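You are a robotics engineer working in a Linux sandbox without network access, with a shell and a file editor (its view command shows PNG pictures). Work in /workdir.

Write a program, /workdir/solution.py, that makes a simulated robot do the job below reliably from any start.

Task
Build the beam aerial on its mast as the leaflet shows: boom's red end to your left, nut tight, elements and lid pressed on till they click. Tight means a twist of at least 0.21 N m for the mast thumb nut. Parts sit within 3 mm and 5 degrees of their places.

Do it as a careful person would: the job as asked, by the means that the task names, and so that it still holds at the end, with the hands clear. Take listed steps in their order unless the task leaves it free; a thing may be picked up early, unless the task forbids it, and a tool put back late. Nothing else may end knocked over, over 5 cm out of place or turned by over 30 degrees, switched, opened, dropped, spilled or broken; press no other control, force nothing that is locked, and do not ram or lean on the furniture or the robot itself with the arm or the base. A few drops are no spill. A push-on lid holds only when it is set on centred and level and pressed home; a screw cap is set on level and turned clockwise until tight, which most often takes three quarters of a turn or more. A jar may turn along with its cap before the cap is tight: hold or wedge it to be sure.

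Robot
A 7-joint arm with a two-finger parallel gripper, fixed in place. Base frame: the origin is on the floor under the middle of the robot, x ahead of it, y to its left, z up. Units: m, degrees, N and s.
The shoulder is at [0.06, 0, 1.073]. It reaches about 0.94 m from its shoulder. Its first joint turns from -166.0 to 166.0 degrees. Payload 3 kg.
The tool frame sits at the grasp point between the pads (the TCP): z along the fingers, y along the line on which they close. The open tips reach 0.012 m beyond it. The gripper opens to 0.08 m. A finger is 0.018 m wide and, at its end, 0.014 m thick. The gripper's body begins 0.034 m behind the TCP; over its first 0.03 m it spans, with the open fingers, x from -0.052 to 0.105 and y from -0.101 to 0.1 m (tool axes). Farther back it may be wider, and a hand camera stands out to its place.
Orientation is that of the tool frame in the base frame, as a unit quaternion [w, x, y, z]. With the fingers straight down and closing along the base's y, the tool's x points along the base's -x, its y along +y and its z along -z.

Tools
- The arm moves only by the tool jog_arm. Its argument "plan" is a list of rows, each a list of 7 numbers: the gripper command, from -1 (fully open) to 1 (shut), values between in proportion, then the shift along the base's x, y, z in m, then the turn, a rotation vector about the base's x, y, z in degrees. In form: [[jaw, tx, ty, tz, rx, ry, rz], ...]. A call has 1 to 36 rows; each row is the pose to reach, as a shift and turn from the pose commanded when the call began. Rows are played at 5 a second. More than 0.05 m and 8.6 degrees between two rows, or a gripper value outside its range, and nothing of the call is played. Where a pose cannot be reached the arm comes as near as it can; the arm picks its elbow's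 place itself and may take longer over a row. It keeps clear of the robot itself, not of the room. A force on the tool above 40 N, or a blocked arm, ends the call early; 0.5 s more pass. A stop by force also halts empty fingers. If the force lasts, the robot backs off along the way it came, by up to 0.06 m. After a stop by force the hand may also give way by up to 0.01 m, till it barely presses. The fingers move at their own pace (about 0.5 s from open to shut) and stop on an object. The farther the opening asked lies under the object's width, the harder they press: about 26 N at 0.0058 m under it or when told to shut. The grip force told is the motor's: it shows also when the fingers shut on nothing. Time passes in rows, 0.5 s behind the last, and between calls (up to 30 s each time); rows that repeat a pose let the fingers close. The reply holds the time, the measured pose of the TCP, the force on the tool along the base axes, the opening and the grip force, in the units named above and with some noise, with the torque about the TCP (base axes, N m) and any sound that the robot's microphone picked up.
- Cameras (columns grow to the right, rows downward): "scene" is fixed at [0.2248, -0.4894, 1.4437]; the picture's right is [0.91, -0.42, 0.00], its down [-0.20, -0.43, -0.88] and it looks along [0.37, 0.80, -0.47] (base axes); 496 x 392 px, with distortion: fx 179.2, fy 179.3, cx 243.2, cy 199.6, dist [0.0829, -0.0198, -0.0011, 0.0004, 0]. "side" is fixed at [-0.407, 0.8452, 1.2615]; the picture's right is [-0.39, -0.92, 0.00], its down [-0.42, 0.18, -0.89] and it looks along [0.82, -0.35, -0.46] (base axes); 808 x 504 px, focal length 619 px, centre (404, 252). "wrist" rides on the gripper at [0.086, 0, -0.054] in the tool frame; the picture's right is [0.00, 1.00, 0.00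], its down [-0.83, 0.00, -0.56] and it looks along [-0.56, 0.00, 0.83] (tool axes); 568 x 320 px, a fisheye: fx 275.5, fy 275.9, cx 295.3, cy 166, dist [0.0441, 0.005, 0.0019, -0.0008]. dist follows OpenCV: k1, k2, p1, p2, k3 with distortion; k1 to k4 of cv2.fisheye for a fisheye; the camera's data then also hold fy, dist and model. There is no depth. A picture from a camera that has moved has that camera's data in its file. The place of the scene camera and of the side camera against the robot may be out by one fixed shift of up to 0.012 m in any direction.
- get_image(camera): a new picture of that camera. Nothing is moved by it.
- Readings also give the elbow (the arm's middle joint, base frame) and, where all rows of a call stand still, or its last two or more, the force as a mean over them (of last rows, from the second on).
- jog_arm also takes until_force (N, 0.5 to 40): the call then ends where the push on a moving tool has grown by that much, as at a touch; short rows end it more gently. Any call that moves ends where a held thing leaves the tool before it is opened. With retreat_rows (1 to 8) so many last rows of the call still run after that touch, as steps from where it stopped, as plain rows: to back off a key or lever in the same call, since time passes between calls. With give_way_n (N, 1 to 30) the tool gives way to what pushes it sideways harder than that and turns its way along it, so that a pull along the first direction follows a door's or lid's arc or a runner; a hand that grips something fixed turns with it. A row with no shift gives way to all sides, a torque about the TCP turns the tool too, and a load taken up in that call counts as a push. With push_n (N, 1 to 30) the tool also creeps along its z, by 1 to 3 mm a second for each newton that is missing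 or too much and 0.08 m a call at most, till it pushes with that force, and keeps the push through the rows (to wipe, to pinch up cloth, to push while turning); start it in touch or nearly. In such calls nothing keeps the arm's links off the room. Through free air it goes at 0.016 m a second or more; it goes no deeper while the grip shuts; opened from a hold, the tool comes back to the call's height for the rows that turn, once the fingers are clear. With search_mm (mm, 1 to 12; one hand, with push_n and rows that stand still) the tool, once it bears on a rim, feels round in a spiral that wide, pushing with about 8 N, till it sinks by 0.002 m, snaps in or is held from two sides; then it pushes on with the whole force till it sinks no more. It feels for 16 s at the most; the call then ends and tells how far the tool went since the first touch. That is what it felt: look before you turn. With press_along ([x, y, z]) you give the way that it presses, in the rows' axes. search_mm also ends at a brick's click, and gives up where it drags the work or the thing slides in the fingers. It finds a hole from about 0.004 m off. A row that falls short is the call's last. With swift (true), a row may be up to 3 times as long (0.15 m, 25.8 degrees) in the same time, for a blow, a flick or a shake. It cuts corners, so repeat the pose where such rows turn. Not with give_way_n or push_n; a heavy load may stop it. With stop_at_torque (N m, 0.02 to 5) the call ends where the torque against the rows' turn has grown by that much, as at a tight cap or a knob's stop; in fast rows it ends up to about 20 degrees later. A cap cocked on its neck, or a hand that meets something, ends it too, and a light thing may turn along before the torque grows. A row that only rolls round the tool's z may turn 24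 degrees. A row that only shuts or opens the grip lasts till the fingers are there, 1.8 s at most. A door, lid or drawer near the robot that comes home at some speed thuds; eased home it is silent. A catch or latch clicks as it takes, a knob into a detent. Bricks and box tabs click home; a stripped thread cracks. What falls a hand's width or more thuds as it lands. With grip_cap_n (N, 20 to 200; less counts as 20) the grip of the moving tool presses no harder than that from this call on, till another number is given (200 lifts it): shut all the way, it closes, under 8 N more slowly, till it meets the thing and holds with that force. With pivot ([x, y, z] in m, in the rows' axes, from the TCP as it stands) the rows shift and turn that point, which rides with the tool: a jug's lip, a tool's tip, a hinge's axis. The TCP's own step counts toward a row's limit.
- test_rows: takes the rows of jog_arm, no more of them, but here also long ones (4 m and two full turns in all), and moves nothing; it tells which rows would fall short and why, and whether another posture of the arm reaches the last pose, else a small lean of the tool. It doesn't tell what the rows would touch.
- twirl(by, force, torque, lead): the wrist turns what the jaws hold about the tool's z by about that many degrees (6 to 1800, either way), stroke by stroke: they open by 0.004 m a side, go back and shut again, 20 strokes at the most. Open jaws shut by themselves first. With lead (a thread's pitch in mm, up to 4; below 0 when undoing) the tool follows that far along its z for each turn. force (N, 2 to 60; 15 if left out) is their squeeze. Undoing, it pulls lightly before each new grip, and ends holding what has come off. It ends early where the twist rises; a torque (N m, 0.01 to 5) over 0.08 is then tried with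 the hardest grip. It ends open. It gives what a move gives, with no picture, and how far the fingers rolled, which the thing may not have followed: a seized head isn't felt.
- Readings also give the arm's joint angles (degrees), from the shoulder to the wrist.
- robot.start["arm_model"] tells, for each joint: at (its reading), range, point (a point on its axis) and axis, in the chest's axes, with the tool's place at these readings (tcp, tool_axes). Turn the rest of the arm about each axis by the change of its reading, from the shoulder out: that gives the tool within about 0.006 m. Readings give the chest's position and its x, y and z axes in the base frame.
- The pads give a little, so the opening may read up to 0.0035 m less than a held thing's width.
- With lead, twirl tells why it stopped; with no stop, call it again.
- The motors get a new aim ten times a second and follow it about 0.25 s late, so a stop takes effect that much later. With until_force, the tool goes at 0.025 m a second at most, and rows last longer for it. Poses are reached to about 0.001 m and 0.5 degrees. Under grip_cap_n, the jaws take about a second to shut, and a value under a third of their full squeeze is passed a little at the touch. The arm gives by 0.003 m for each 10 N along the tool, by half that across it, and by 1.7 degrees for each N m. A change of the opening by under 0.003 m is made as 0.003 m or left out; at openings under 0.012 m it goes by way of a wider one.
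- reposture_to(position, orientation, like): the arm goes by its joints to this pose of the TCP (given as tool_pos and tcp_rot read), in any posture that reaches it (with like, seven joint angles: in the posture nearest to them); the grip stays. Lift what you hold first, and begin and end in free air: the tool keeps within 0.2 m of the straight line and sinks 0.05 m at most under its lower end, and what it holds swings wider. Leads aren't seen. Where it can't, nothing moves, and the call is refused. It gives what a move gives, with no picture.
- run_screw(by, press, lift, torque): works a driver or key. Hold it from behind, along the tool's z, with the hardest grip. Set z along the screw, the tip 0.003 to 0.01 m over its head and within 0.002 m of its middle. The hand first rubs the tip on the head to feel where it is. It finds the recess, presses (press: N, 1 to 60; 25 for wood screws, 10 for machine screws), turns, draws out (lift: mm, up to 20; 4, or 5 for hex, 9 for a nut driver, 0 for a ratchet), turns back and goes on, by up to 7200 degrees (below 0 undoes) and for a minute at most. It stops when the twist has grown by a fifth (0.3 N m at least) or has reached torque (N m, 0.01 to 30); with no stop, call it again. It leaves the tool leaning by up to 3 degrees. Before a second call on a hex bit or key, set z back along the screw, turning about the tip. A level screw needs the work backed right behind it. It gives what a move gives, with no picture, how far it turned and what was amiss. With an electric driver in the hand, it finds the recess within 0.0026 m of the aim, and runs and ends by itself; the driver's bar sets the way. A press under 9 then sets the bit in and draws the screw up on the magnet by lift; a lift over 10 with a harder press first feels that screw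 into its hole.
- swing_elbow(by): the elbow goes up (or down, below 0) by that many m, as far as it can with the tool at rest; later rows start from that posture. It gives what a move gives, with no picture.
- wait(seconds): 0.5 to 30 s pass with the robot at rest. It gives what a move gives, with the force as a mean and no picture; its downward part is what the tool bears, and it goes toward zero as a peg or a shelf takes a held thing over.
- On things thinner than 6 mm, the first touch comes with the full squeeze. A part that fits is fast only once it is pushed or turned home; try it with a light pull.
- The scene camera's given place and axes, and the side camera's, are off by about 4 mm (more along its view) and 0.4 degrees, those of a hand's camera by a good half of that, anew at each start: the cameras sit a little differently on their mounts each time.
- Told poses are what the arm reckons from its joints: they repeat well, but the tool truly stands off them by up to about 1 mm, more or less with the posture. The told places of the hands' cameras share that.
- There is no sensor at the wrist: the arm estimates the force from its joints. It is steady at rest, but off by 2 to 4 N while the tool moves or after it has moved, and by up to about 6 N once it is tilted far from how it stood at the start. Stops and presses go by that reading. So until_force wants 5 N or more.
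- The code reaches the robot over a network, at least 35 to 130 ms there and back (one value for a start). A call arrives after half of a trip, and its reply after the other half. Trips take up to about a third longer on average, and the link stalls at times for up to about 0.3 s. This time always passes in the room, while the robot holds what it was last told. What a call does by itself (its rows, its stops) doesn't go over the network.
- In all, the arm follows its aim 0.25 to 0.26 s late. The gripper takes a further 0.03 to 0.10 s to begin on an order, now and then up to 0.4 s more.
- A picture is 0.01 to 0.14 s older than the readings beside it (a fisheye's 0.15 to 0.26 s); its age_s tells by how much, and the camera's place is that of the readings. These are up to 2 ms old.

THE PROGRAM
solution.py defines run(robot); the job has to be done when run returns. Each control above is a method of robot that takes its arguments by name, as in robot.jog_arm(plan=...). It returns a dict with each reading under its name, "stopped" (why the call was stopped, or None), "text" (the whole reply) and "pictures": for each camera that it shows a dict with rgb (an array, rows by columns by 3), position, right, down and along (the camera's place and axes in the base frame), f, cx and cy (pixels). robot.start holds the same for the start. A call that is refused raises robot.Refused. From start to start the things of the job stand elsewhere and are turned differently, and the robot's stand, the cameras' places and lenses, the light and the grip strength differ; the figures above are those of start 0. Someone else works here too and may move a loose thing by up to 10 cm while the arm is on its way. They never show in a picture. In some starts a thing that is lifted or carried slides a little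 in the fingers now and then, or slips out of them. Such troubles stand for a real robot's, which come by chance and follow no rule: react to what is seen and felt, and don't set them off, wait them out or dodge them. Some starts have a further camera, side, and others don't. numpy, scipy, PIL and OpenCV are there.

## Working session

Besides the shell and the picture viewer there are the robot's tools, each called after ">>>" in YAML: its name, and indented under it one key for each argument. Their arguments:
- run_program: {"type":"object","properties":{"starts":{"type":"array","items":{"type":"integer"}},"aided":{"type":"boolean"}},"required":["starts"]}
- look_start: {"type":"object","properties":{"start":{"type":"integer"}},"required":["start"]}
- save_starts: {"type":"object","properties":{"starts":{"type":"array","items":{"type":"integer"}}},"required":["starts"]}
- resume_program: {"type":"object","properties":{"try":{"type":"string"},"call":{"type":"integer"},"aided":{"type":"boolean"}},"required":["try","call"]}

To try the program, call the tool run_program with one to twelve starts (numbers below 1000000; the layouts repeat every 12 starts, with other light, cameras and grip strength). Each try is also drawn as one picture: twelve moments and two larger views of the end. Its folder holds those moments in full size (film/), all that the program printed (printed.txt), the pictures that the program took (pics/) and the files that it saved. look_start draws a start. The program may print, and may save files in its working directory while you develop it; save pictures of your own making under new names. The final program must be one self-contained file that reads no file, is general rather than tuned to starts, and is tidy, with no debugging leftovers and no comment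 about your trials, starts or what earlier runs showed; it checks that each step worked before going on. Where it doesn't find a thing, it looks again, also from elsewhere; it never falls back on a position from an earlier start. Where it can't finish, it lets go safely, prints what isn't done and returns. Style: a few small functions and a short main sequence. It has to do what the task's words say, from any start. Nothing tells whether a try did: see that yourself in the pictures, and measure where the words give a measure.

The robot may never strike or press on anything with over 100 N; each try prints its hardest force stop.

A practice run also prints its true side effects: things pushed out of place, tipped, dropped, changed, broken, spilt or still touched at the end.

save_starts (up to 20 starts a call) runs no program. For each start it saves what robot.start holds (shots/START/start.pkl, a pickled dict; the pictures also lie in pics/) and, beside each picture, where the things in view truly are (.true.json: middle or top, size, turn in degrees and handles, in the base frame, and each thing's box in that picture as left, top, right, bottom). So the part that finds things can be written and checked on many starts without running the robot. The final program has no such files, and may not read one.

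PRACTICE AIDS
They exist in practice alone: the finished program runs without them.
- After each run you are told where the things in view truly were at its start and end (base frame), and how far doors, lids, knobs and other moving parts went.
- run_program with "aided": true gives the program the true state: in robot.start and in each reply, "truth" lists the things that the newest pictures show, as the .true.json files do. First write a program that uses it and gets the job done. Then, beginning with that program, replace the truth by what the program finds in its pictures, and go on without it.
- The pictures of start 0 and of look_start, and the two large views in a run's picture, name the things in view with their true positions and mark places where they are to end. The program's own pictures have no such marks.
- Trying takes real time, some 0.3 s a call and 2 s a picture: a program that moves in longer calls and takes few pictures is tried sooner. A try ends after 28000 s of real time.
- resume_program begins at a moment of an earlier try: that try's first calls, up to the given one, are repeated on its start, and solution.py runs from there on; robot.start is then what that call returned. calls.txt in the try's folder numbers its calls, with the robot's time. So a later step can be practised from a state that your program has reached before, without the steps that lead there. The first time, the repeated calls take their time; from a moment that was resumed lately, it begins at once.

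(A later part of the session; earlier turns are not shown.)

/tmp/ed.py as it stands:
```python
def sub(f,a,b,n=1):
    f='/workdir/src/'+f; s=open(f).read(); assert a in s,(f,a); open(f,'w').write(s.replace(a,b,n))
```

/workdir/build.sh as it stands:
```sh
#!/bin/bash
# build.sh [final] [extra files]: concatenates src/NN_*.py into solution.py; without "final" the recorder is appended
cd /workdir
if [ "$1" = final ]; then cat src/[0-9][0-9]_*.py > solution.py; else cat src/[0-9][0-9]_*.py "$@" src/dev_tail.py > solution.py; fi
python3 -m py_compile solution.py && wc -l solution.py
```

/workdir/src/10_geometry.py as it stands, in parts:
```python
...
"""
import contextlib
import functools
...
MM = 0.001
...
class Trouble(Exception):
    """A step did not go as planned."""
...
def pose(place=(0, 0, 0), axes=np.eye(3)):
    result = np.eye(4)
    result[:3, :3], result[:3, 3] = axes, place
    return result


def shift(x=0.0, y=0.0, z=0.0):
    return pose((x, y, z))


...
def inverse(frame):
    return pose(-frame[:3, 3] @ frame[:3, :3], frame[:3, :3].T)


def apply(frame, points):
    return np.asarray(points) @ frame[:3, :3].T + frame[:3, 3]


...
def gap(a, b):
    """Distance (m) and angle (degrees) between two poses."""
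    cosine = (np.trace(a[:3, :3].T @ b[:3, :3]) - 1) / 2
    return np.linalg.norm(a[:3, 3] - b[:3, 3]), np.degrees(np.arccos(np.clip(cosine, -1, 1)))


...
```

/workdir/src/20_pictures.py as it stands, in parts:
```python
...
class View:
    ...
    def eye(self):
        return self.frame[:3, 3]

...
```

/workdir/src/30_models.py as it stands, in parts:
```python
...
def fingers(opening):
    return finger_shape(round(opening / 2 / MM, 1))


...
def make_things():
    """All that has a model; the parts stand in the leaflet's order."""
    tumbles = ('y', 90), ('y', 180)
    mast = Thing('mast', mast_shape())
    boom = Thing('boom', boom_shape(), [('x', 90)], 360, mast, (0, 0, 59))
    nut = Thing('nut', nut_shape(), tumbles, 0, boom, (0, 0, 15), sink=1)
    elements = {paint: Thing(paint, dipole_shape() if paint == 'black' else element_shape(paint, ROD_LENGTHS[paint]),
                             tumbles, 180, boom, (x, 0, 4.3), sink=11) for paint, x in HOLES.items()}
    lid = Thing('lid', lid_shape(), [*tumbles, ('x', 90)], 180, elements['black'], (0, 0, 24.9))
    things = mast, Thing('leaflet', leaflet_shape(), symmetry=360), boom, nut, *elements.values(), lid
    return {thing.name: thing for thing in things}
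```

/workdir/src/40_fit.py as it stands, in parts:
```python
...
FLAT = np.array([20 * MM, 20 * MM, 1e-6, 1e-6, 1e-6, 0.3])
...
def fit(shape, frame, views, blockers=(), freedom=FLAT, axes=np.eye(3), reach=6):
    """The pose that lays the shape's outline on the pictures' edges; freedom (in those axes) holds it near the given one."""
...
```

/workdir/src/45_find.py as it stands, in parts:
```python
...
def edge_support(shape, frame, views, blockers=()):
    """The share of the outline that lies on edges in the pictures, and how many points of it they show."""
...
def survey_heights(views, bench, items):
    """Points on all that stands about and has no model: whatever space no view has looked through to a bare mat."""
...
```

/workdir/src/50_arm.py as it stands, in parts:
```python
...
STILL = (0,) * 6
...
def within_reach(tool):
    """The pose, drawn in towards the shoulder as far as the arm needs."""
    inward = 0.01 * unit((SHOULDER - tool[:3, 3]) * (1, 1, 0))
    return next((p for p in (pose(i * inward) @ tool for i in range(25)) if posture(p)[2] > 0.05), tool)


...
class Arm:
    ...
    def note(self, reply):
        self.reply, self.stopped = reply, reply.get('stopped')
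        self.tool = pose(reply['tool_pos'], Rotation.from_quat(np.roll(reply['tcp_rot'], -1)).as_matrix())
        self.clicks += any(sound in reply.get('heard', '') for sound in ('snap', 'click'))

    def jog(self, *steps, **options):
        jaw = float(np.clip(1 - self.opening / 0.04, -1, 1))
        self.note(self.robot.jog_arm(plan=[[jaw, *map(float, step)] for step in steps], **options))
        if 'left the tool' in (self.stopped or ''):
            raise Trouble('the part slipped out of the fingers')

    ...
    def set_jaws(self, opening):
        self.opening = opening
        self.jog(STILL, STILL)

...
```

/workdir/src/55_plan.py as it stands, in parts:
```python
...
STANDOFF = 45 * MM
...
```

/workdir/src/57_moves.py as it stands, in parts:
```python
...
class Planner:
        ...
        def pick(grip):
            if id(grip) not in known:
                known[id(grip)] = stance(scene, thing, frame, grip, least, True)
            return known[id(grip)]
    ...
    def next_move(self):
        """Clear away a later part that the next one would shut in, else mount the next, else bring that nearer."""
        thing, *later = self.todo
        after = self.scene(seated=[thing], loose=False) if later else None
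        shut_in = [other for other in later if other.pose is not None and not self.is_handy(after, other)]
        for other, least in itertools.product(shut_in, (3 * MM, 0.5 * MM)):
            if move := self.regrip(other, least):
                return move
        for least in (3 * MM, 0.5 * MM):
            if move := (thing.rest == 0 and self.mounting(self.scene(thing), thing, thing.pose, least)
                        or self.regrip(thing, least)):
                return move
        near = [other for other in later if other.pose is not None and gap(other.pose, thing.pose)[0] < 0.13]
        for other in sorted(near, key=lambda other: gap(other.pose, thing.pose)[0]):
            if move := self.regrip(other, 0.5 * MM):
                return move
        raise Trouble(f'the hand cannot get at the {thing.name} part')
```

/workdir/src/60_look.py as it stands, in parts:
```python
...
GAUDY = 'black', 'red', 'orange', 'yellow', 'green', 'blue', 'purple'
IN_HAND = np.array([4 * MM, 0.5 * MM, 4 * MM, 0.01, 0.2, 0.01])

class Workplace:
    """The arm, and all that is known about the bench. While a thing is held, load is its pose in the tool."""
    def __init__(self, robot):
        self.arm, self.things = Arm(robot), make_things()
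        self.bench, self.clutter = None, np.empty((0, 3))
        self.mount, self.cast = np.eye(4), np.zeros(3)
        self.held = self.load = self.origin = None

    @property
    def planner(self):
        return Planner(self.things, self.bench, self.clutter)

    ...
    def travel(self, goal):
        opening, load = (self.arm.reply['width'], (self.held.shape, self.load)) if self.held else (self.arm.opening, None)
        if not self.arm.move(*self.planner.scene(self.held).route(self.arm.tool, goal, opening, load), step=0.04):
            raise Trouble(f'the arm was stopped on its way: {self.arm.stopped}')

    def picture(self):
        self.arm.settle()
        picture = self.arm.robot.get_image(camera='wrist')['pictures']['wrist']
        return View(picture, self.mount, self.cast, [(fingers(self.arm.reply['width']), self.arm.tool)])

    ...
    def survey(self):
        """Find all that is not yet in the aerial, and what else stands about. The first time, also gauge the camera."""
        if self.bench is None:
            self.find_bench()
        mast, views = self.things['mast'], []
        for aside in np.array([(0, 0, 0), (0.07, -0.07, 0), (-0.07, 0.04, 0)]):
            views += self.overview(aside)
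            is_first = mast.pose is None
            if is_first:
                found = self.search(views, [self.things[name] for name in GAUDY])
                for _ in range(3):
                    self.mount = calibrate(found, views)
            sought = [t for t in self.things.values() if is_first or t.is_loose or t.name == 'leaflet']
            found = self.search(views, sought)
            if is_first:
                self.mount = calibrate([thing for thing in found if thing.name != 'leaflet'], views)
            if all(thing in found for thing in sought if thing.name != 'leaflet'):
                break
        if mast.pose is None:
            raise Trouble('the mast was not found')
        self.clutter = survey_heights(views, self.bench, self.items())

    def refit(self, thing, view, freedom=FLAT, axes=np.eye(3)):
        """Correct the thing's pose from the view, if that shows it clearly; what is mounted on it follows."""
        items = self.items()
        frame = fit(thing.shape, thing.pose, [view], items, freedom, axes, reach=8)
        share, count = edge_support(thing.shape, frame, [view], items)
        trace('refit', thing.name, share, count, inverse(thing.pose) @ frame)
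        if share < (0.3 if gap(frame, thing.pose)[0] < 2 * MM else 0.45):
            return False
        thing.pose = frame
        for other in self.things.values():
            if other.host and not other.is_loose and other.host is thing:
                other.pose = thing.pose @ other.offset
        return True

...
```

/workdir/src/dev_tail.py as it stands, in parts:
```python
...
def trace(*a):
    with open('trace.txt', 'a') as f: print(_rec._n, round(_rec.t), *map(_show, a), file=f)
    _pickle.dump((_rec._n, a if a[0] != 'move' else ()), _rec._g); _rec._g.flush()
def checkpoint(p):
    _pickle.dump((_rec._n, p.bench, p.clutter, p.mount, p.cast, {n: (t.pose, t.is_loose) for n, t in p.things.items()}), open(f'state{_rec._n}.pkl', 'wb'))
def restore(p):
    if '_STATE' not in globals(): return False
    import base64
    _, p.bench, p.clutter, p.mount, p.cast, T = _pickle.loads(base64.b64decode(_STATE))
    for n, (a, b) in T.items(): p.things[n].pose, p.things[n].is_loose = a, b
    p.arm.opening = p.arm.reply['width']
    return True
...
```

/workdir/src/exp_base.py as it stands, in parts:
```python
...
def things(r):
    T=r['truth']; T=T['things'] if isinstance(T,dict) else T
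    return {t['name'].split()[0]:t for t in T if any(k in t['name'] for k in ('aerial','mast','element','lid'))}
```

```bash
cd /workdir && export OMP_NUM_THREADS=1 OPENBLAS_NUM_THREADS=1
python3 - <<'E'
exec(open('/tmp/ed.py').read())
sub('30_models.py',"mast, (0, 0, 59))","mast, (0, 0, 59.7))")
sub('30_models.py',"(0, 0, 24.9))\n","(0, 0, 25.5))\n")
s=open('/workdir/src/60_look.py').read()
s=s[:s.index('    def refit(self')]+'''    def sighting(self, thing, view, freedom=FLAT, axes=np.eye(3)):
        """The pose near the known one that the view bears out best: its support, how many points show, and the pose."""
        items, found = self.items(), []
        for reach in (3, 9):
            frame = fit(thing.shape, thing.pose, [view], items, freedom, axes, reach)
            share, count = edge_support(thing.shape, frame, [view], items)
            found.append((share - 0.012 * (reach - 3), count, frame))
        return max(found, key=lambda sighting: sighting[0])

    def refit(self, thing, view, freedom=FLAT, axes=np.eye(3)):
        """Correct the thing's pose if the view shows it clearly, and tell whether it does. What it bears follows it."""
        share, count, frame = self.sighting(thing, view, freedom, axes)
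        trace('refit', thing.name, share, count, inverse(thing.pose) @ frame)
        if share < (0.3 if gap(frame, thing.pose)[0] < 2 * MM else 0.42):
            return False
        thing.pose = frame
        if thing is self.held:
            self.load = inverse(self.arm.tool) @ frame
        for other in self.things.values():
            if other.host is thing and not other.is_loose:
                other.pose = frame @ other.offset
        return True

    def refit_load(self, view):
        """Take note of where the held thing is now: it may have slid in the fingers."""
        if not self.refit(self.held, view, IN_HAND, self.arm.tool[:3, :3]):
            raise Trouble(f'the {self.held.name} part has shifted in the fingers')

    def check_neighbours(self, thing, spot, view):
        """Make sure that the loose things around the spot still are where they were."""
        for other in self.planner.todo:
            if other is not thing and other.pose is not None and gap(other.pose, spot)[0] < 0.2:
                share, count, _ = self.sighting(other, view)
                if count > 50 and share < 0.4:
                    trace('neighbour', other.name, share, count)
                if count > 50 and share < 0.2 and not self.is_fresh:
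                    raise Trouble(f'the {other.name} part has been moved')
'''
s=s.replace("IN_HAND = np.array([4 * MM, 0.5 * MM, 4 * MM, 0.01, 0.2, 0.01])","IN_HAND = np.array([1 * MM, 0.5 * MM, 1 * MM, 0.01, 0.04, 0.01])")
s=s.replace("        self.held = self.load = self.origin = None\n","        self.held = self.load = self.origin = None\n        self.is_fresh = False\n")
s=s.replace("        self.clutter = survey_heights(views, self.bench, self.items())\n","        self.clutter, self.is_fresh = survey_heights(views, self.bench, self.items()), True\n")
open('/workdir/src/60_look.py','w').write(s)
sub('57_moves.py','''        thing, *later = self.todo
''','''        thing, *later = self.todo
        if thing.pose is None:
            raise Trouble(f'the {thing.name} part was not found')
''')
E
cat > src/70_job.py <<'E'


# ---------------------------------------------------------------- taking and setting down

TOUCH = 7


def take(place, move):
    """Go to the thing, look at it once more, grip it and lift it."""
    arm, thing, grip = place.arm, move.thing, move.grip
    planned, arm.opening = thing.pose, move.pick.opening
    place.travel(pose(move.pick.empty[-1]) @ planned @ grip.tool)
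    view = place.picture()
    if not place.refit(thing, view) or gap(planned, thing.pose)[0] > 6 * MM:
        raise Trouble(f'the {thing.name} part is not where it was')
    place.check_neighbours(thing, thing.pose, view)
    tool = thing.pose @ grip.tool
    arm.move(*[tool @ shift(z=-25 * MM)] * 2, step=0.015)
    if not arm.move(tool, step=0.005, until_force=TOUCH + 2) and gap(arm.tool, tool)[0] > 2 * MM:
        raise Trouble(f'the hand met something on its way to the {thing.name} part')
    arm.set_jaws(0.0)
    trace('grip', thing.name, arm.reply['width'] - grip.width, arm.reply['finger_force'], inverse(tool) @ arm.tool)
    if not -3.5 * MM < arm.reply['width'] - grip.width < 1.5 * MM:
        arm.opening = move.pick.opening
        raise Trouble(f'the fingers missed the {thing.name} part')
    x, _, z = apply(inverse(arm.tool), tool[:3, 3])
    place.held, place.load, place.origin = thing, shift(x, 0, z) @ inverse(grip.tool), thing.pose
    place.refit(thing, place.picture())
    if not arm.move(*(pose(way) @ arm.tool for way in move.pick.loaded), step=0.012):
        raise Trouble(f'the {thing.name} part was caught on something')


def let_go(place, opening, way):
    place.items()
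    place.held = None
    place.arm.set_jaws(opening)
    place.arm.move(pose(way) @ place.arm.tool, step=0.015)


def put(place, goal):
    """Lower the held thing onto the table."""
    tool = goal @ inverse(place.load)
    place.arm.move(*[shift(z=25 * MM) @ tool] * 2, step=0.012)
    place.arm.move(shift(z=-1 * MM) @ tool, step=0.004, until_force=TOUCH)
    trace('down', place.held.name, place.arm.stopped is not None, pose(place.arm.tool[:3, 3] - tool[:3, 3]))


def set_down(place, move):
    place.travel(shift(z=STANDOFF) @ move.goal @ inverse(place.load))
    view = place.picture()
    place.check_neighbours(move.thing, move.goal, view)
    place.refit_load(view)
    put(place, move.goal)
    let_go(place, move.place.opening, move.place.empty[-1])
    move.thing.pose = move.goal
    if not place.refit(move.thing, place.picture()):
        raise Trouble(f'the {move.thing.name} part did not stay as it was set down')


def get_clear(place):
    """After a trouble: lay what is still held back where it came from, and take the hand away."""
    arm = place.arm
    if place.held and arm.reply['width'] > 5 * MM:
        with contextlib.suppress(Trouble):
            arm.move(shift(z=STANDOFF) @ arm.tool, step=0.005, until_force=15)
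            place.travel(shift(z=STANDOFF) @ place.origin @ inverse(place.load))
            put(place, place.origin)
    let_go(place, max(arm.opening, arm.reply['width'] + 4 * MM), -STANDOFF * arm.tool[:3, 2])


# ---------------------------------------------------------------- mounting

def fit_on(place, move, hover, force, is_home):
    """Line the held part up over its seat by sight, lower it, and feel it in; three tries.

    is_home tells from the part's height over its seat whether it went in.
    """
    arm, thing = place.arm, move.thing
    about = inverse(thing.seat) @ move.goal
    place.travel(shift(z=STANDOFF) @ move.goal @ inverse(place.load))
    for _ in range(3):
        for _ in range(2):
            view = place.picture()
            place.refit_load(view)
            place.refit(thing.host, view, FLAT * (0.1, 0.1, 1, 1, 1, 0.02))
            arm.move(*[shift(z=hover) @ thing.seat @ about @ inverse(place.load)] * 2, step=0.01)
        seat = thing.seat @ about
        arm.move(seat @ inverse(place.load), step=0.002, until_force=TOUCH)
        trace('touch', thing.name, (arm.tool @ place.load - seat)[2, 3])
        arm.jog(*[STILL] * 5, push_n=force, search_mm=4, press_along=[0, 0, -1])
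        height = (arm.tool @ place.load - seat)[2, 3]
        trace('search', thing.name, height, np.array(arm.reply.get('the tool went since the first touch', 0)) * 1e3, arm.reply.get('heard'), (arm.stopped or '')[17:50])
        if is_home(height):
            return seat
        if not arm.move(shift(z=hover + 2 * MM - height) @ arm.tool, step=0.003, until_force=15):
            break
    raise Trouble(f'the {thing.name} part did not go onto its seat')


def mount_boom(place, move):
    return fit_on(place, move, 30 * MM, 10, lambda height: height < 3 * MM)


def mount_nut(place, move):
    """Set the nut on the stud's thread, run it down, and pull it tight."""
    arm = place.arm
    seat = fit_on(place, move, 15 * MM, 10, lambda height: height < 9 * MM)
    grip_point, place.held = (seat @ inverse(place.load))[:3, 3], None

    def twirl(by, torque):
        arm.note(arm.robot.twirl(by=by, force=20, torque=torque, lead=1.0))
        arm.opening = max(arm.reply['width'], move.place.opening)
        trace('twirl', torque, arm.reply['fingers rolled'], arm.stopped, pose(arm.tool[:3, 3] - grip_point))
        if 'nothing' in (arm.stopped or ''):
            raise Trouble('the nut fell off the stud')
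        return 'torque' in (arm.stopped or '')

    for _ in range(5):
        if twirl(1080, 0.12):
            break
        arm.move(shift(z=grip_point[2] + 4 * MM - arm.tool[2, 3]) @ arm.tool, step=0.003, until_force=TOUCH)
    if not any(twirl(60, torque) for torque in (0.3, 0.26, 0.22)):
        raise Trouble('the nut did not come tight')
    return seat


def press_on(place, move):
    clicks = place.arm.clicks
    return fit_on(place, move, 14 * MM, 25, lambda height: place.arm.clicks > clicks and height < 5 * MM)


def carry_out(place, move):
    take(place, move)
    if not move.mounts:
        return set_down(place, move)
    seat = {'boom': mount_boom, 'nut': mount_nut}.get(move.thing.name, press_on)(place, move)
    move.thing.is_loose = False
    let_go(place, max(move.place.opening, place.arm.opening), move.place.empty[-1])
    move.thing.pose = seat


# ---------------------------------------------------------------- the job

def build(place):
    """Mount part after part. After a trouble, get clear and look again; five troubles with one part end the job."""
    troubles, must_look = collections.Counter(), not restore(place)
    while todo := place.planner.todo:
        try:
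            if must_look:
                place.survey()
            checkpoint(place)
            move = place.planner.next_move()
            trace('move', move)
            carry_out(place, move)
            place.is_fresh = must_look = False
        except (Trouble, place.arm.robot.Refused) as trouble:
            print(f'{trouble}; looking again')
            trace('TROUBLE', trouble)
            get_clear(place)
            troubles[todo[0]] += 1
            must_look = True
            if troubles[todo[0]] == 5:
                return


def run(robot):
    place = Workplace(robot)
    build(place)
    place.arm.move(within_reach(shift(z=0.08) @ place.arm.tool))
    left = [thing.name for thing in place.planner.todo]
    print('Not mounted: ' + ', '.join(left) if left else 'The aerial is built.')
E
sed -i 's/^import contextlib/import collections\nimport contextlib/' src/10_geometry.py; ./build.sh
```

```text
1331 solution.py
```

>>> run_program:
  starts: [0,1,2,3,4,5]
  aided: true

```text
start 0: the program ran to its end; ended at 196 s after 104 calls; force stops 0; side effects: none; picture: runs/015_start0/film.png
truly, at the start (base frame, m): aerial boom middle [0.25, 0.528, 0.747], turned -45.0 degrees; mast thumb nut middle [0.513, 0.441, 0.747], turned -72.0 degrees; white reflector element middle [0.395, 0.514, 0.753], turned -51.0 degrees; black dipole element middle [0.266, 0.643, 0.757], turned -42.0 degrees; red director element middle [0.441, 0.353, 0.75], turned 104.0 degrees; orange director element middle [0.15, 0.743, 0.75], turned -179.0 degrees; yellow director element middle [0.341, 0.544, 0.753], turned -58.0 degrees; green director element middle [0.305, 0.778, 0.753], turned -53.0 degrees; blue director element middle [0.422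, 0.63, 0.753], turned -39.0 degrees; purple director element middle [0.328, 0.619, 0.753], turned -61.0 degrees; dipole lid middle [0.231, 0.841, 0.746], turned -154.0 degrees; swab tube middle [0.544, 0.262, 0.783], turned -35.0 degrees; flux jar middle [0.605, 0.322, 0.764], turned -35.0 degrees
truly, at the end (base frame, m): aerial boom middle [0.426, 0.685, 0.807], turned -45.0 degrees; mast thumb nut middle [0.513, 0.441, 0.747], turned -72.0 degrees; white reflector element middle [0.438, 0.579, 0.753], turned -52.0 degrees; black dipole element middle [0.266, 0.643, 0.757], turned -42.0 degrees; red director element middle [0.441, 0.353, 0.75], turned 104.0 degrees; orange director element middle [0.15, 0.743, 0.75], turned -179.0 degrees; yellow director element middle [0.341, 0.544, 0.753], turned -58.0 degrees; green director element middle [0.474, 0.504, 0.753], turned 164.0 degrees; blue director element middle [0.579, 0.438, 0.753], turned -168.0 degrees; purple director element middle [0.328, 0.619, 0.753], turned -61.0 degrees; dipole lid middle [0.052, 0.682, 0.746], turned 74.0 degrees; flux jar middle [0.605, 0.322, 0.764], turned -35.0 degrees; alcohol bottle middle [0.665, 0.382, 0.789], turned -35.0 degrees; swab tube middle [0.544, 0.262, 0.783], turned -35.0 degrees; beam aerial leaflet middle [0.582, 0.844, 0.873], turned -34.0 degrees
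the white part has been moved; looking again
path>.Trouble: the white part has been moved

During handling of the above exception, another exception occurred:

Traceback (most recent call last):
  File "solution.py", line 1330, in run
    try: _run(_rec)
         ~~~~^^^^^^
  File "solution.py", line 1288, in run
    build(place)
    ~~~~~^^^^^^^
  File "solution.py", line 1278, in build
    trace('TROUBLE', trouble)
    ~~~~~^^^^^^^^^^^^^^^^^^^^
  File "solution.py", line 1316, in trace
    _pickle.dump((_rec._n, a if a[0] != 'move' else ()), _rec._g); _rec._g.flush()
    ~~~~~~~~~~~~^^^^^^^^^^^^^^^^^^^^^^^^^^^^^^^^^^^^^^^^^^^^^^^^^
_pickle.PicklingError: Can't pickle <class '<run_path>.Trouble'>: import of module '<run_path>' failed

start 1: the program ran to its end; ended at 791 s after 380 calls; force stops 0; side effects: none; picture: runs/015_start1/film.png
truly, at the start (base frame, m): aerial boom middle [0.209, 0.469, 0.747], turned -47.0 degrees; mast thumb nut middle [0.511, 0.579, 0.747], turned -6.0 degrees; white reflector element middle [0.356, 0.478, 0.753], turned -56.0 degrees; black dipole element middle [0.251, 0.639, 0.757], turned -35.0 degrees; red director element middle [0.454, 0.343, 0.75], turned -169.0 degrees; orange director element middle [0.208, 0.738, 0.75], turned 50.0 degrees; yellow director element middle [0.346, 0.577, 0.753], turned -42.0 degrees; green director element middle [0.143, 0.653, 0.753], turned -35.0 degrees; blue director element middle [0.415, 0.43, 0.75], turned -38.0 degrees; purple director element middle [0.272, 0.581, 0.753], turned -46.0 degrees; dipole lid middle [0.314, 0.805, 0.746], turned -123.0 degrees; swab tube middle [0.509, 0.226, 0.783], turned -35.0 degrees; flux jar middle [0.569, 0.286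, 0.764], turned -35.0 degrees; alcohol bottle middle [0.629, 0.346, 0.789], turned -35.0 degrees
truly, at the end (base frame, m): aerial boom middle [0.39, 0.649, 0.807], turned -45.0 degrees; mast thumb nut middle [0.392, 0.647, 0.822], turned 18.0 degrees; white reflector element middle [0.267, 0.773, 0.817], turned -45.0 degrees; black dipole element middle [0.3, 0.74, 0.821], turned -45.0 degrees; red director element middle [0.332, 0.708, 0.817], turned 135.0 degrees; orange director element middle [0.363, 0.677, 0.817], turned 135.0 degrees; yellow director element middle [0.422, 0.617, 0.817], turned -45.0 degrees; green director element middle [0.455, 0.584, 0.817], turned -45.0 degrees; blue director element middle [0.487, 0.552, 0.817], turned 135.0 degrees; purple director element middle [0.52, 0.519, 0.817], turned -45.0 degrees; dipole lid middle [0.3, 0.74, 0.836], turned 134.0 degrees; beam aerial leaflet middle [0.563, 0.769, 0.873], turned -43.0 degrees; blue test plug middle [0.116, 0.843, 0.746], turned -45.0 degrees; blue test plug middle [0.08, 0.88, 0.746], turned -45.0 degrees; blue test lead middle [0.013, 0.777, 0.743]; black test plug middle [0.042, 0.917, 0.746], turned -45.0 degrees
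The aerial is built.

start 2: the program ran to its end; ended at 863 s after 417 calls; force stops 0; side effects: none; picture: runs/015_start2/film.png
truly, at the start (base frame, m): aerial boom middle [0.211, 0.464, 0.747], turned -43.0 degrees; mast thumb nut middle [0.589, 0.503, 0.747], turned -138.0 degrees; white reflector element middle [0.343, 0.484, 0.753], turned -49.0 degrees; black dipole element middle [0.244, 0.607, 0.757], turned -42.0 degrees; red director element middle [0.461, 0.324, 0.75], turned 53.0 degrees; orange director element middle [0.088, 0.728, 0.75], turned 13.0 degrees; yellow director element middle [0.363, 0.586, 0.753], turned -52.0 degrees; green director element middle [0.248, 0.735, 0.75], turned -13.0 degrees; blue director element middle [0.471, 0.437, 0.75], turned -148.0 degrees; purple director element middle [0.268, 0.56, 0.753], turned -52.0 degrees; dipole lid middle [0.154, 0.778, 0.746], turned -152.0 degrees
truly, at the end (base frame, m): aerial boom middle [0.39, 0.649, 0.807], turned -44.0 degrees; mast thumb nut middle [0.392, 0.647, 0.822], turned -44.0 degrees; white reflector element middle [0.266, 0.771, 0.817], turned -44.0 degrees; black dipole element middle [0.298, 0.739, 0.821], turned -44.0 degrees; red director element middle [0.331, 0.707, 0.817], turned -44.0 degrees; orange director element middle [0.363, 0.676, 0.817], turned 136.0 degrees; yellow director element middle [0.423, 0.617, 0.817], turned 135.0 degrees; green director element middle [0.456, 0.585, 0.817], turned -44.0 degrees; blue director element middle [0.489, 0.553, 0.817], turned 136.0 degrees; purple director element middle [0.521, 0.521, 0.817], turned -44.0 degrees; dipole lid middle [0.298, 0.739, 0.836], turned -45.0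 degrees; beam aerial leaflet middle [0.492, 0.791, 0.873], turned -29.0 degrees; blue test plug middle [0.116, 0.843, 0.746], turned -45.0 degrees; blue test plug middle [0.08, 0.88, 0.746], turned -45.0 degrees; blue test lead middle [0.013, 0.777, 0.743]; black test plug middle [0.042, 0.917, 0.746], turned -45.0 degrees
The aerial is built.

start 3: the program ran to its end; ended at 61 s after 27 calls; force stops 0; side effects: none; picture: runs/015_start3/film.png
truly, at the start (base frame, m): aerial boom middle [0.32, 0.425, 0.747], turned -41.0 degrees; mast thumb nut middle [0.667, 0.496, 0.747], turned -88.0 degrees; white reflector element middle [0.538, 0.443, 0.75], turned 145.0 degrees; black dipole element middle [0.376, 0.536, 0.757], turned -40.0 degrees; red director element middle [0.554, 0.306, 0.75], turned 143.0 degrees; orange director element middle [0.251, 0.664, 0.75], turned -48.0 degrees; yellow director element middle [0.469, 0.47, 0.75], turned -31.0 degrees; green director element middle [0.353, 0.628, 0.753], turned -25.0 degrees; blue director element middle [0.539, 0.372, 0.753], turned -42.0 degrees; purple director element middle [0.412, 0.497, 0.753], turned -50.0 degrees; dipole lid middle [0.478, 0.686, 0.746], turned 61.0 degrees; swab tube middle [0.651, 0.156, 0.783], turned -35.0 degrees; flux jar middle [0.711, 0.216, 0.764], turned -35.0 degrees
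truly, at the end (base frame, m): aerial boom middle [0.32, 0.425, 0.747], turned -41.0 degrees; mast thumb nut middle [0.618, 0.56, 0.747], turned -86.0 degrees; white reflector element middle [0.538, 0.443, 0.75], turned 145.0 degrees; black dipole element middle [0.376, 0.536, 0.757], turned -40.0 degrees; red director element middle [0.554, 0.306, 0.75], turned 143.0 degrees; orange director element middle [0.251, 0.664, 0.75], turned -48.0 degrees; yellow director element middle [0.469, 0.47, 0.75], turned -31.0 degrees; green director element middle [0.353, 0.628, 0.753], turned -25.0 degrees; blue director element middle [0.539, 0.372, 0.753], turned -42.0 degrees; purple director element middle [0.412, 0.497, 0.753], turned -50.0 degrees; dipole lid middle [0.478, 0.686, 0.746], turned 61.0 degrees; beam aerial leaflet middle [0.741, 0.711, 0.873], turned -51.0 degrees; alcohol bottle middle [0.771, 0.276, 0.789], turned -35.0 degrees; flux jar middle [0.711, 0.216, 0.764], turned -35.0 degrees; swab tube middle [0.651, 0.156, 0.783], turned -35.0 degrees
the nut part is not where it was; looking again
h>.Trouble: the nut part is not where it was

During handling of the above exception, another exception occurred:

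Traceback (most recent call last):
  File "solution.py", line 1330, in run
    try: _run(_rec)
         ~~~~^^^^^^
  File "solution.py", line 1288, in run
    build(place)
    ~~~~~^^^^^^^
  File "solution.py", line 1278, in build
    trace('TROUBLE', trouble)
    ~~~~~^^^^^^^^^^^^^^^^^^^^
  File "solution.py", line 1316, in trace
    _pickle.dump((_rec._n, a if a[0] != 'move' else ()), _rec._g); _rec._g.flush()
    ~~~~~~~~~~~~^^^^^^^^^^^^^^^^^^^^^^^^^^^^^^^^^^^^^^^^^^^^^^^^^
_pickle.PicklingError: Can't pickle <class '<run_path>.Trouble'>: import of module '<run_path>' failed

start 4: the program ran to its end; ended at 63 s after 27 calls; force stops 0; side effects: none; picture: runs/015_start4/film.png
truly, at the start (base frame, m): aerial boom middle [0.197, 0.5, 0.747], turned -44.0 degrees; mast thumb nut middle [0.568, 0.599, 0.747], turned 85.0 degrees; white reflector element middle [0.504, 0.482, 0.75], turned 24.0 degrees; black dipole element middle [0.309, 0.611, 0.757], turned 129.0 degrees; red director element middle [0.522, 0.323, 0.75], turned 78.0 degrees; orange director element middle [0.146, 0.675, 0.75], turned 119.0 degrees; yellow director element middle [0.388, 0.514, 0.753], turned -38.0 degrees; green director element middle [0.234, 0.635, 0.753], turned -57.0 degrees; blue director element middle [0.397, 0.43, 0.753], turned -43.0 degrees; purple director element middle [0.302, 0.512, 0.753], turned -28.0 degrees; dipole lid middle [0.414, 0.777, 0.746], turned -106.0 degrees; blue test lead middle [0.048, 0.741, 0.743]; black test lead middle [-0.026, 0.815, 0.743]; blue test plug middle [0.152, 0.808, 0.746], turned -45.0 degrees; blue test plug middle [0.115, 0.845, 0.746], turned -45.0 degrees
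truly, at the end (base frame, m): aerial boom middle [0.197, 0.5, 0.747], turned -44.0 degrees; mast thumb nut middle [0.568, 0.599, 0.747], turned 85.0 degrees; white reflector element middle [0.496, 0.55, 0.75], turned 38.0 degrees; black dipole element middle [0.309, 0.611, 0.757], turned 129.0 degrees; red director element middle [0.522, 0.323, 0.75], turned 78.0 degrees; orange director element middle [0.146, 0.675, 0.75], turned 119.0 degrees; yellow director element middle [0.388, 0.514, 0.753], turned -38.0 degrees; green director element middle [0.234, 0.635, 0.753], turned -57.0 degrees; blue director element middle [0.397, 0.43, 0.753], turned -43.0 degrees; purple director element middle [0.302, 0.512, 0.753], turned -28.0 degrees; dipole lid middle [0.414, 0.777, 0.746], turned -106.0 degrees; alcohol bottle middle [0.665, 0.311, 0.789], turned -35.0 degrees; flux jar middle [0.605, 0.251, 0.764], turned -35.0 degrees; swab tube middle [0.544, 0.191, 0.783], turned -35.0 degrees; beam aerial leaflet middle [0.568, 0.848, 0.873], turned -42.0 degrees
the white part is not where it was; looking again
.Trouble: the white part is not where it was

During handling of the above exception, another exception occurred:

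Traceback (most recent call last):
  File "solution.py", line 1330, in run
    try: _run(_rec)
         ~~~~^^^^^^
  File "solution.py", line 1288, in run
    build(place)
    ~~~~~^^^^^^^
  File "solution.py", line 1278, in build
    trace('TROUBLE', trouble)
    ~~~~~^^^^^^^^^^^^^^^^^^^^
  File "solution.py", line 1316, in trace
    _pickle.dump((_rec._n, a if a[0] != 'move' else ()), _rec._g); _rec._g.flush()
    ~~~~~~~~~~~~^^^^^^^^^^^^^^^^^^^^^^^^^^^^^^^^^^^^^^^^^^^^^^^^^
_pickle.PicklingError: Can't pickle <class '<run_path>.Trouble'>: import of module '<run_path>' failed

start 5: the program ran to its end; ended at 98 s after 52 calls; force stops 0; side effects: none; picture: runs/015_start5/film.png
truly, at the start (base frame, m): aerial boom middle [0.198, 0.483, 0.747], turned -43.0 degrees; mast thumb nut middle [0.567, 0.433, 0.747], turned 127.0 degrees; white reflector element middle [0.489, 0.57, 0.75], turned 54.0 degrees; black dipole element middle [0.233, 0.611, 0.757], turned -43.0 degrees; red director element middle [0.495, 0.377, 0.75], turned -177.0 degrees; orange director element middle [0.149, 0.785, 0.75], turned -81.0 degrees; yellow director element middle [0.37, 0.601, 0.753], turned -41.0 degrees; green director element middle [0.21, 0.656, 0.753], turned -47.0 degrees; blue director element middle [0.365, 0.44, 0.753], turned -59.0 degrees; purple director element middle [0.275, 0.516, 0.753], turned -70.0 degrees; dipole lid middle [0.303, 0.738, 0.746], turned -20.0 degrees; swab tube middle [0.509, 0.226, 0.783], turned -35.0 degrees; flux jar middle [0.569, 0.286, 0.764], turned -35.0 degrees; alcohol bottle middle [0.629, 0.346, 0.789], turned -35.0 degrees
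truly, at the end (base frame, m): aerial boom middle [0.198, 0.483, 0.747], turned -43.0 degrees; mast thumb nut middle [0.567, 0.433, 0.747], turned 127.0 degrees; white reflector element middle [0.384, 0.516, 0.75], turned -76.0 degrees; black dipole element middle [0.233, 0.611, 0.757], turned -43.0 degrees; red director element middle [0.495, 0.377, 0.75], turned -177.0 degrees; orange director element middle [0.168, 0.689, 0.75], turned -59.0 degrees; yellow director element middle [0.37, 0.601, 0.753], turned -41.0 degrees; green director element middle [0.21, 0.656, 0.753], turned -47.0 degrees; blue director element middle [0.365, 0.44, 0.753], turned -59.0 degrees; purple director element middle [0.275, 0.516, 0.753], turned -70.0 degrees; dipole lid middle [0.303, 0.738, 0.746], turned -20.0 degrees; blue test plug middle [0.116, 0.843, 0.746], turned -45.0 degrees; blue test lead middle [0.013, 0.777, 0.743]; blue test plug middle [0.08, 0.88, 0.746], turned -45.0 degrees; black test plug middle [0.042, 0.917, 0.746], turned -45.0 degrees; black test lead middle [-0.061, 0.851, 0.743]
the part slipped out of the fingers; looking again
Trouble: the part slipped out of the fingers

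During handling of the above exception, another exception occurred:

Traceback (most recent call last):
  File "solution.py", line 1330, in run
    try: _run(_rec)
         ~~~~^^^^^^
  File "solution.py", line 1288, in run
    build(place)
    ~~~~~^^^^^^^
  File "solution.py", line 1278, in build
    trace('TROUBLE', trouble)
    ~~~~~^^^^^^^^^^^^^^^^^^^^
  File "solution.py", line 1316, in trace
    _pickle.dump((_rec._n, a if a[0] != 'move' else ()), _rec._g); _rec._g.flush()
    ~~~~~~~~~~~~^^^^^^^^^^^^^^^^^^^^^^^^^^^^^^^^^^^^^^^^^^^^^^^^^
_pickle.PicklingError: Can't pickle <class '<run_path>.Trouble'>: import of module '<run_path>' failed
```

```bash
cd /workdir && ls && ls src && cat build.sh && cat src/dev_tail.py && wc -l src/*.py
```

```text
__pycache__
build.sh
pics
resume.sh
runs
shots
solution.py
src
start0
v
10_geometry.py
20_pictures.py
30_models.py
40_fit.py
45_find.py
50_arm.py
55_plan.py
57_moves.py
60_look.py
70_job.py
dev_tail.py
dimmodels.py
dims2.py
exp_base.py
fitdims.py
geo.py
lab.py
sheet.py
x_survey.py
#!/bin/bash
# build.sh [final] [extra files]: concatenates src/NN_*.py into solution.py; without "final" the recorder is appended
cd /workdir
if [ "$1" = final ]; then cat src/[0-9][0-9]_*.py > solution.py; else cat src/[0-9][0-9]_*.py "$@" src/dev_tail.py > solution.py; fi
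python3 -m py_compile solution.py && wc -l solution.py


# ---- development only: record all calls
import pickle as _pickle, traceback as _tb, os as _os, time as _time
np.set_printoptions(suppress=True, precision=1, linewidth=200)
class _Rec:
    def __init__(s, robot):
        s._r = robot; s.start = robot.start; s.Refused = robot.Refused; s._f = open('log.pkl', 'wb'); s._g = open('trace.pkl', 'wb'); s._n = 0; s.t = 0
        _pickle.dump(('start', {}, robot.start), s._f)
    def __getattr__(s, name):
        def call(**k):
            r = getattr(s._r, name)(**k); s._n += 1; s.t = r.get('t', s.t)
            _pickle.dump((name, k, r), s._f); s._f.flush(); return r
        return call
def _show(a):
    if isinstance(a, np.ndarray) and a.shape == (4, 4):
        return f'{a[:3, 3] * 1e3}{Rotation.from_matrix(a[:3, :3]).as_rotvec(degrees=True)}'
    if isinstance(a, Move):
        lean = lambda T: round(np.degrees(np.arcsin((T @ a.grip.tool)[2, 0])))
        return f"{a.thing.name} {'MOUNT' if a.mounts else 'rest'} {a.thing.rest} lean {lean(a.thing.pose)} {lean(a.goal)} w{a.grip.width * 1e3:.0f} a{a.grip.area} open {a.pick.opening * 1e3:.0f} {a.place.opening * 1e3:.0f} cost {a.pick.cost:.1f} {a.place.cost:.1f}"
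    if isinstance(a, float): return f'{a * 1e3:.1f}mm' if abs(a) < .06 else f'{a:.2f}'
    return str(a)
def trace(*a):
    with open('trace.txt', 'a') as f: print(_rec._n, round(_rec.t), *map(_show, a), file=f)
    _pickle.dump((_rec._n, a if a[0] != 'move' else ()), _rec._g); _rec._g.flush()
def checkpoint(p):
    _pickle.dump((_rec._n, p.bench, p.clutter, p.mount, p.cast, {n: (t.pose, t.is_loose) for n, t in p.things.items()}), open(f'state{_rec._n}.pkl', 'wb'))
def restore(p):
    if '_STATE' not in globals(): return False
    import base64
    _, p.bench, p.clutter, p.mount, p.cast, T = _pickle.loads(base64.b64decode(_STATE))
    for n, (a, b) in T.items(): p.things[n].pose, p.things[n].is_loose = a, b
    p.arm.opening = p.arm.reply['width']
    return True
_run = run
def run(robot):
    global _rec
    _rec = _Rec(robot)
    try: _run(_rec)
    except Exception: print(_tb.format_exc()[-700:])
  215 src/10_geometry.py
  112 src/20_pictures.py
  122 src/30_models.py
   87 src/40_fit.py
  100 src/45_find.py
   94 src/50_arm.py
  132 src/55_plan.py
  115 src/57_moves.py
  143 src/60_look.py
  171 src/70_job.py
   40 src/dev_tail.py
   17 src/dimmodels.py
   54 src/dims2.py
   34 src/exp_base.py
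   86 src/fitdims.py
   38 src/geo.py
   50 src/lab.py
   11 src/sheet.py
   18 src/x_survey.py
 1639 total
```

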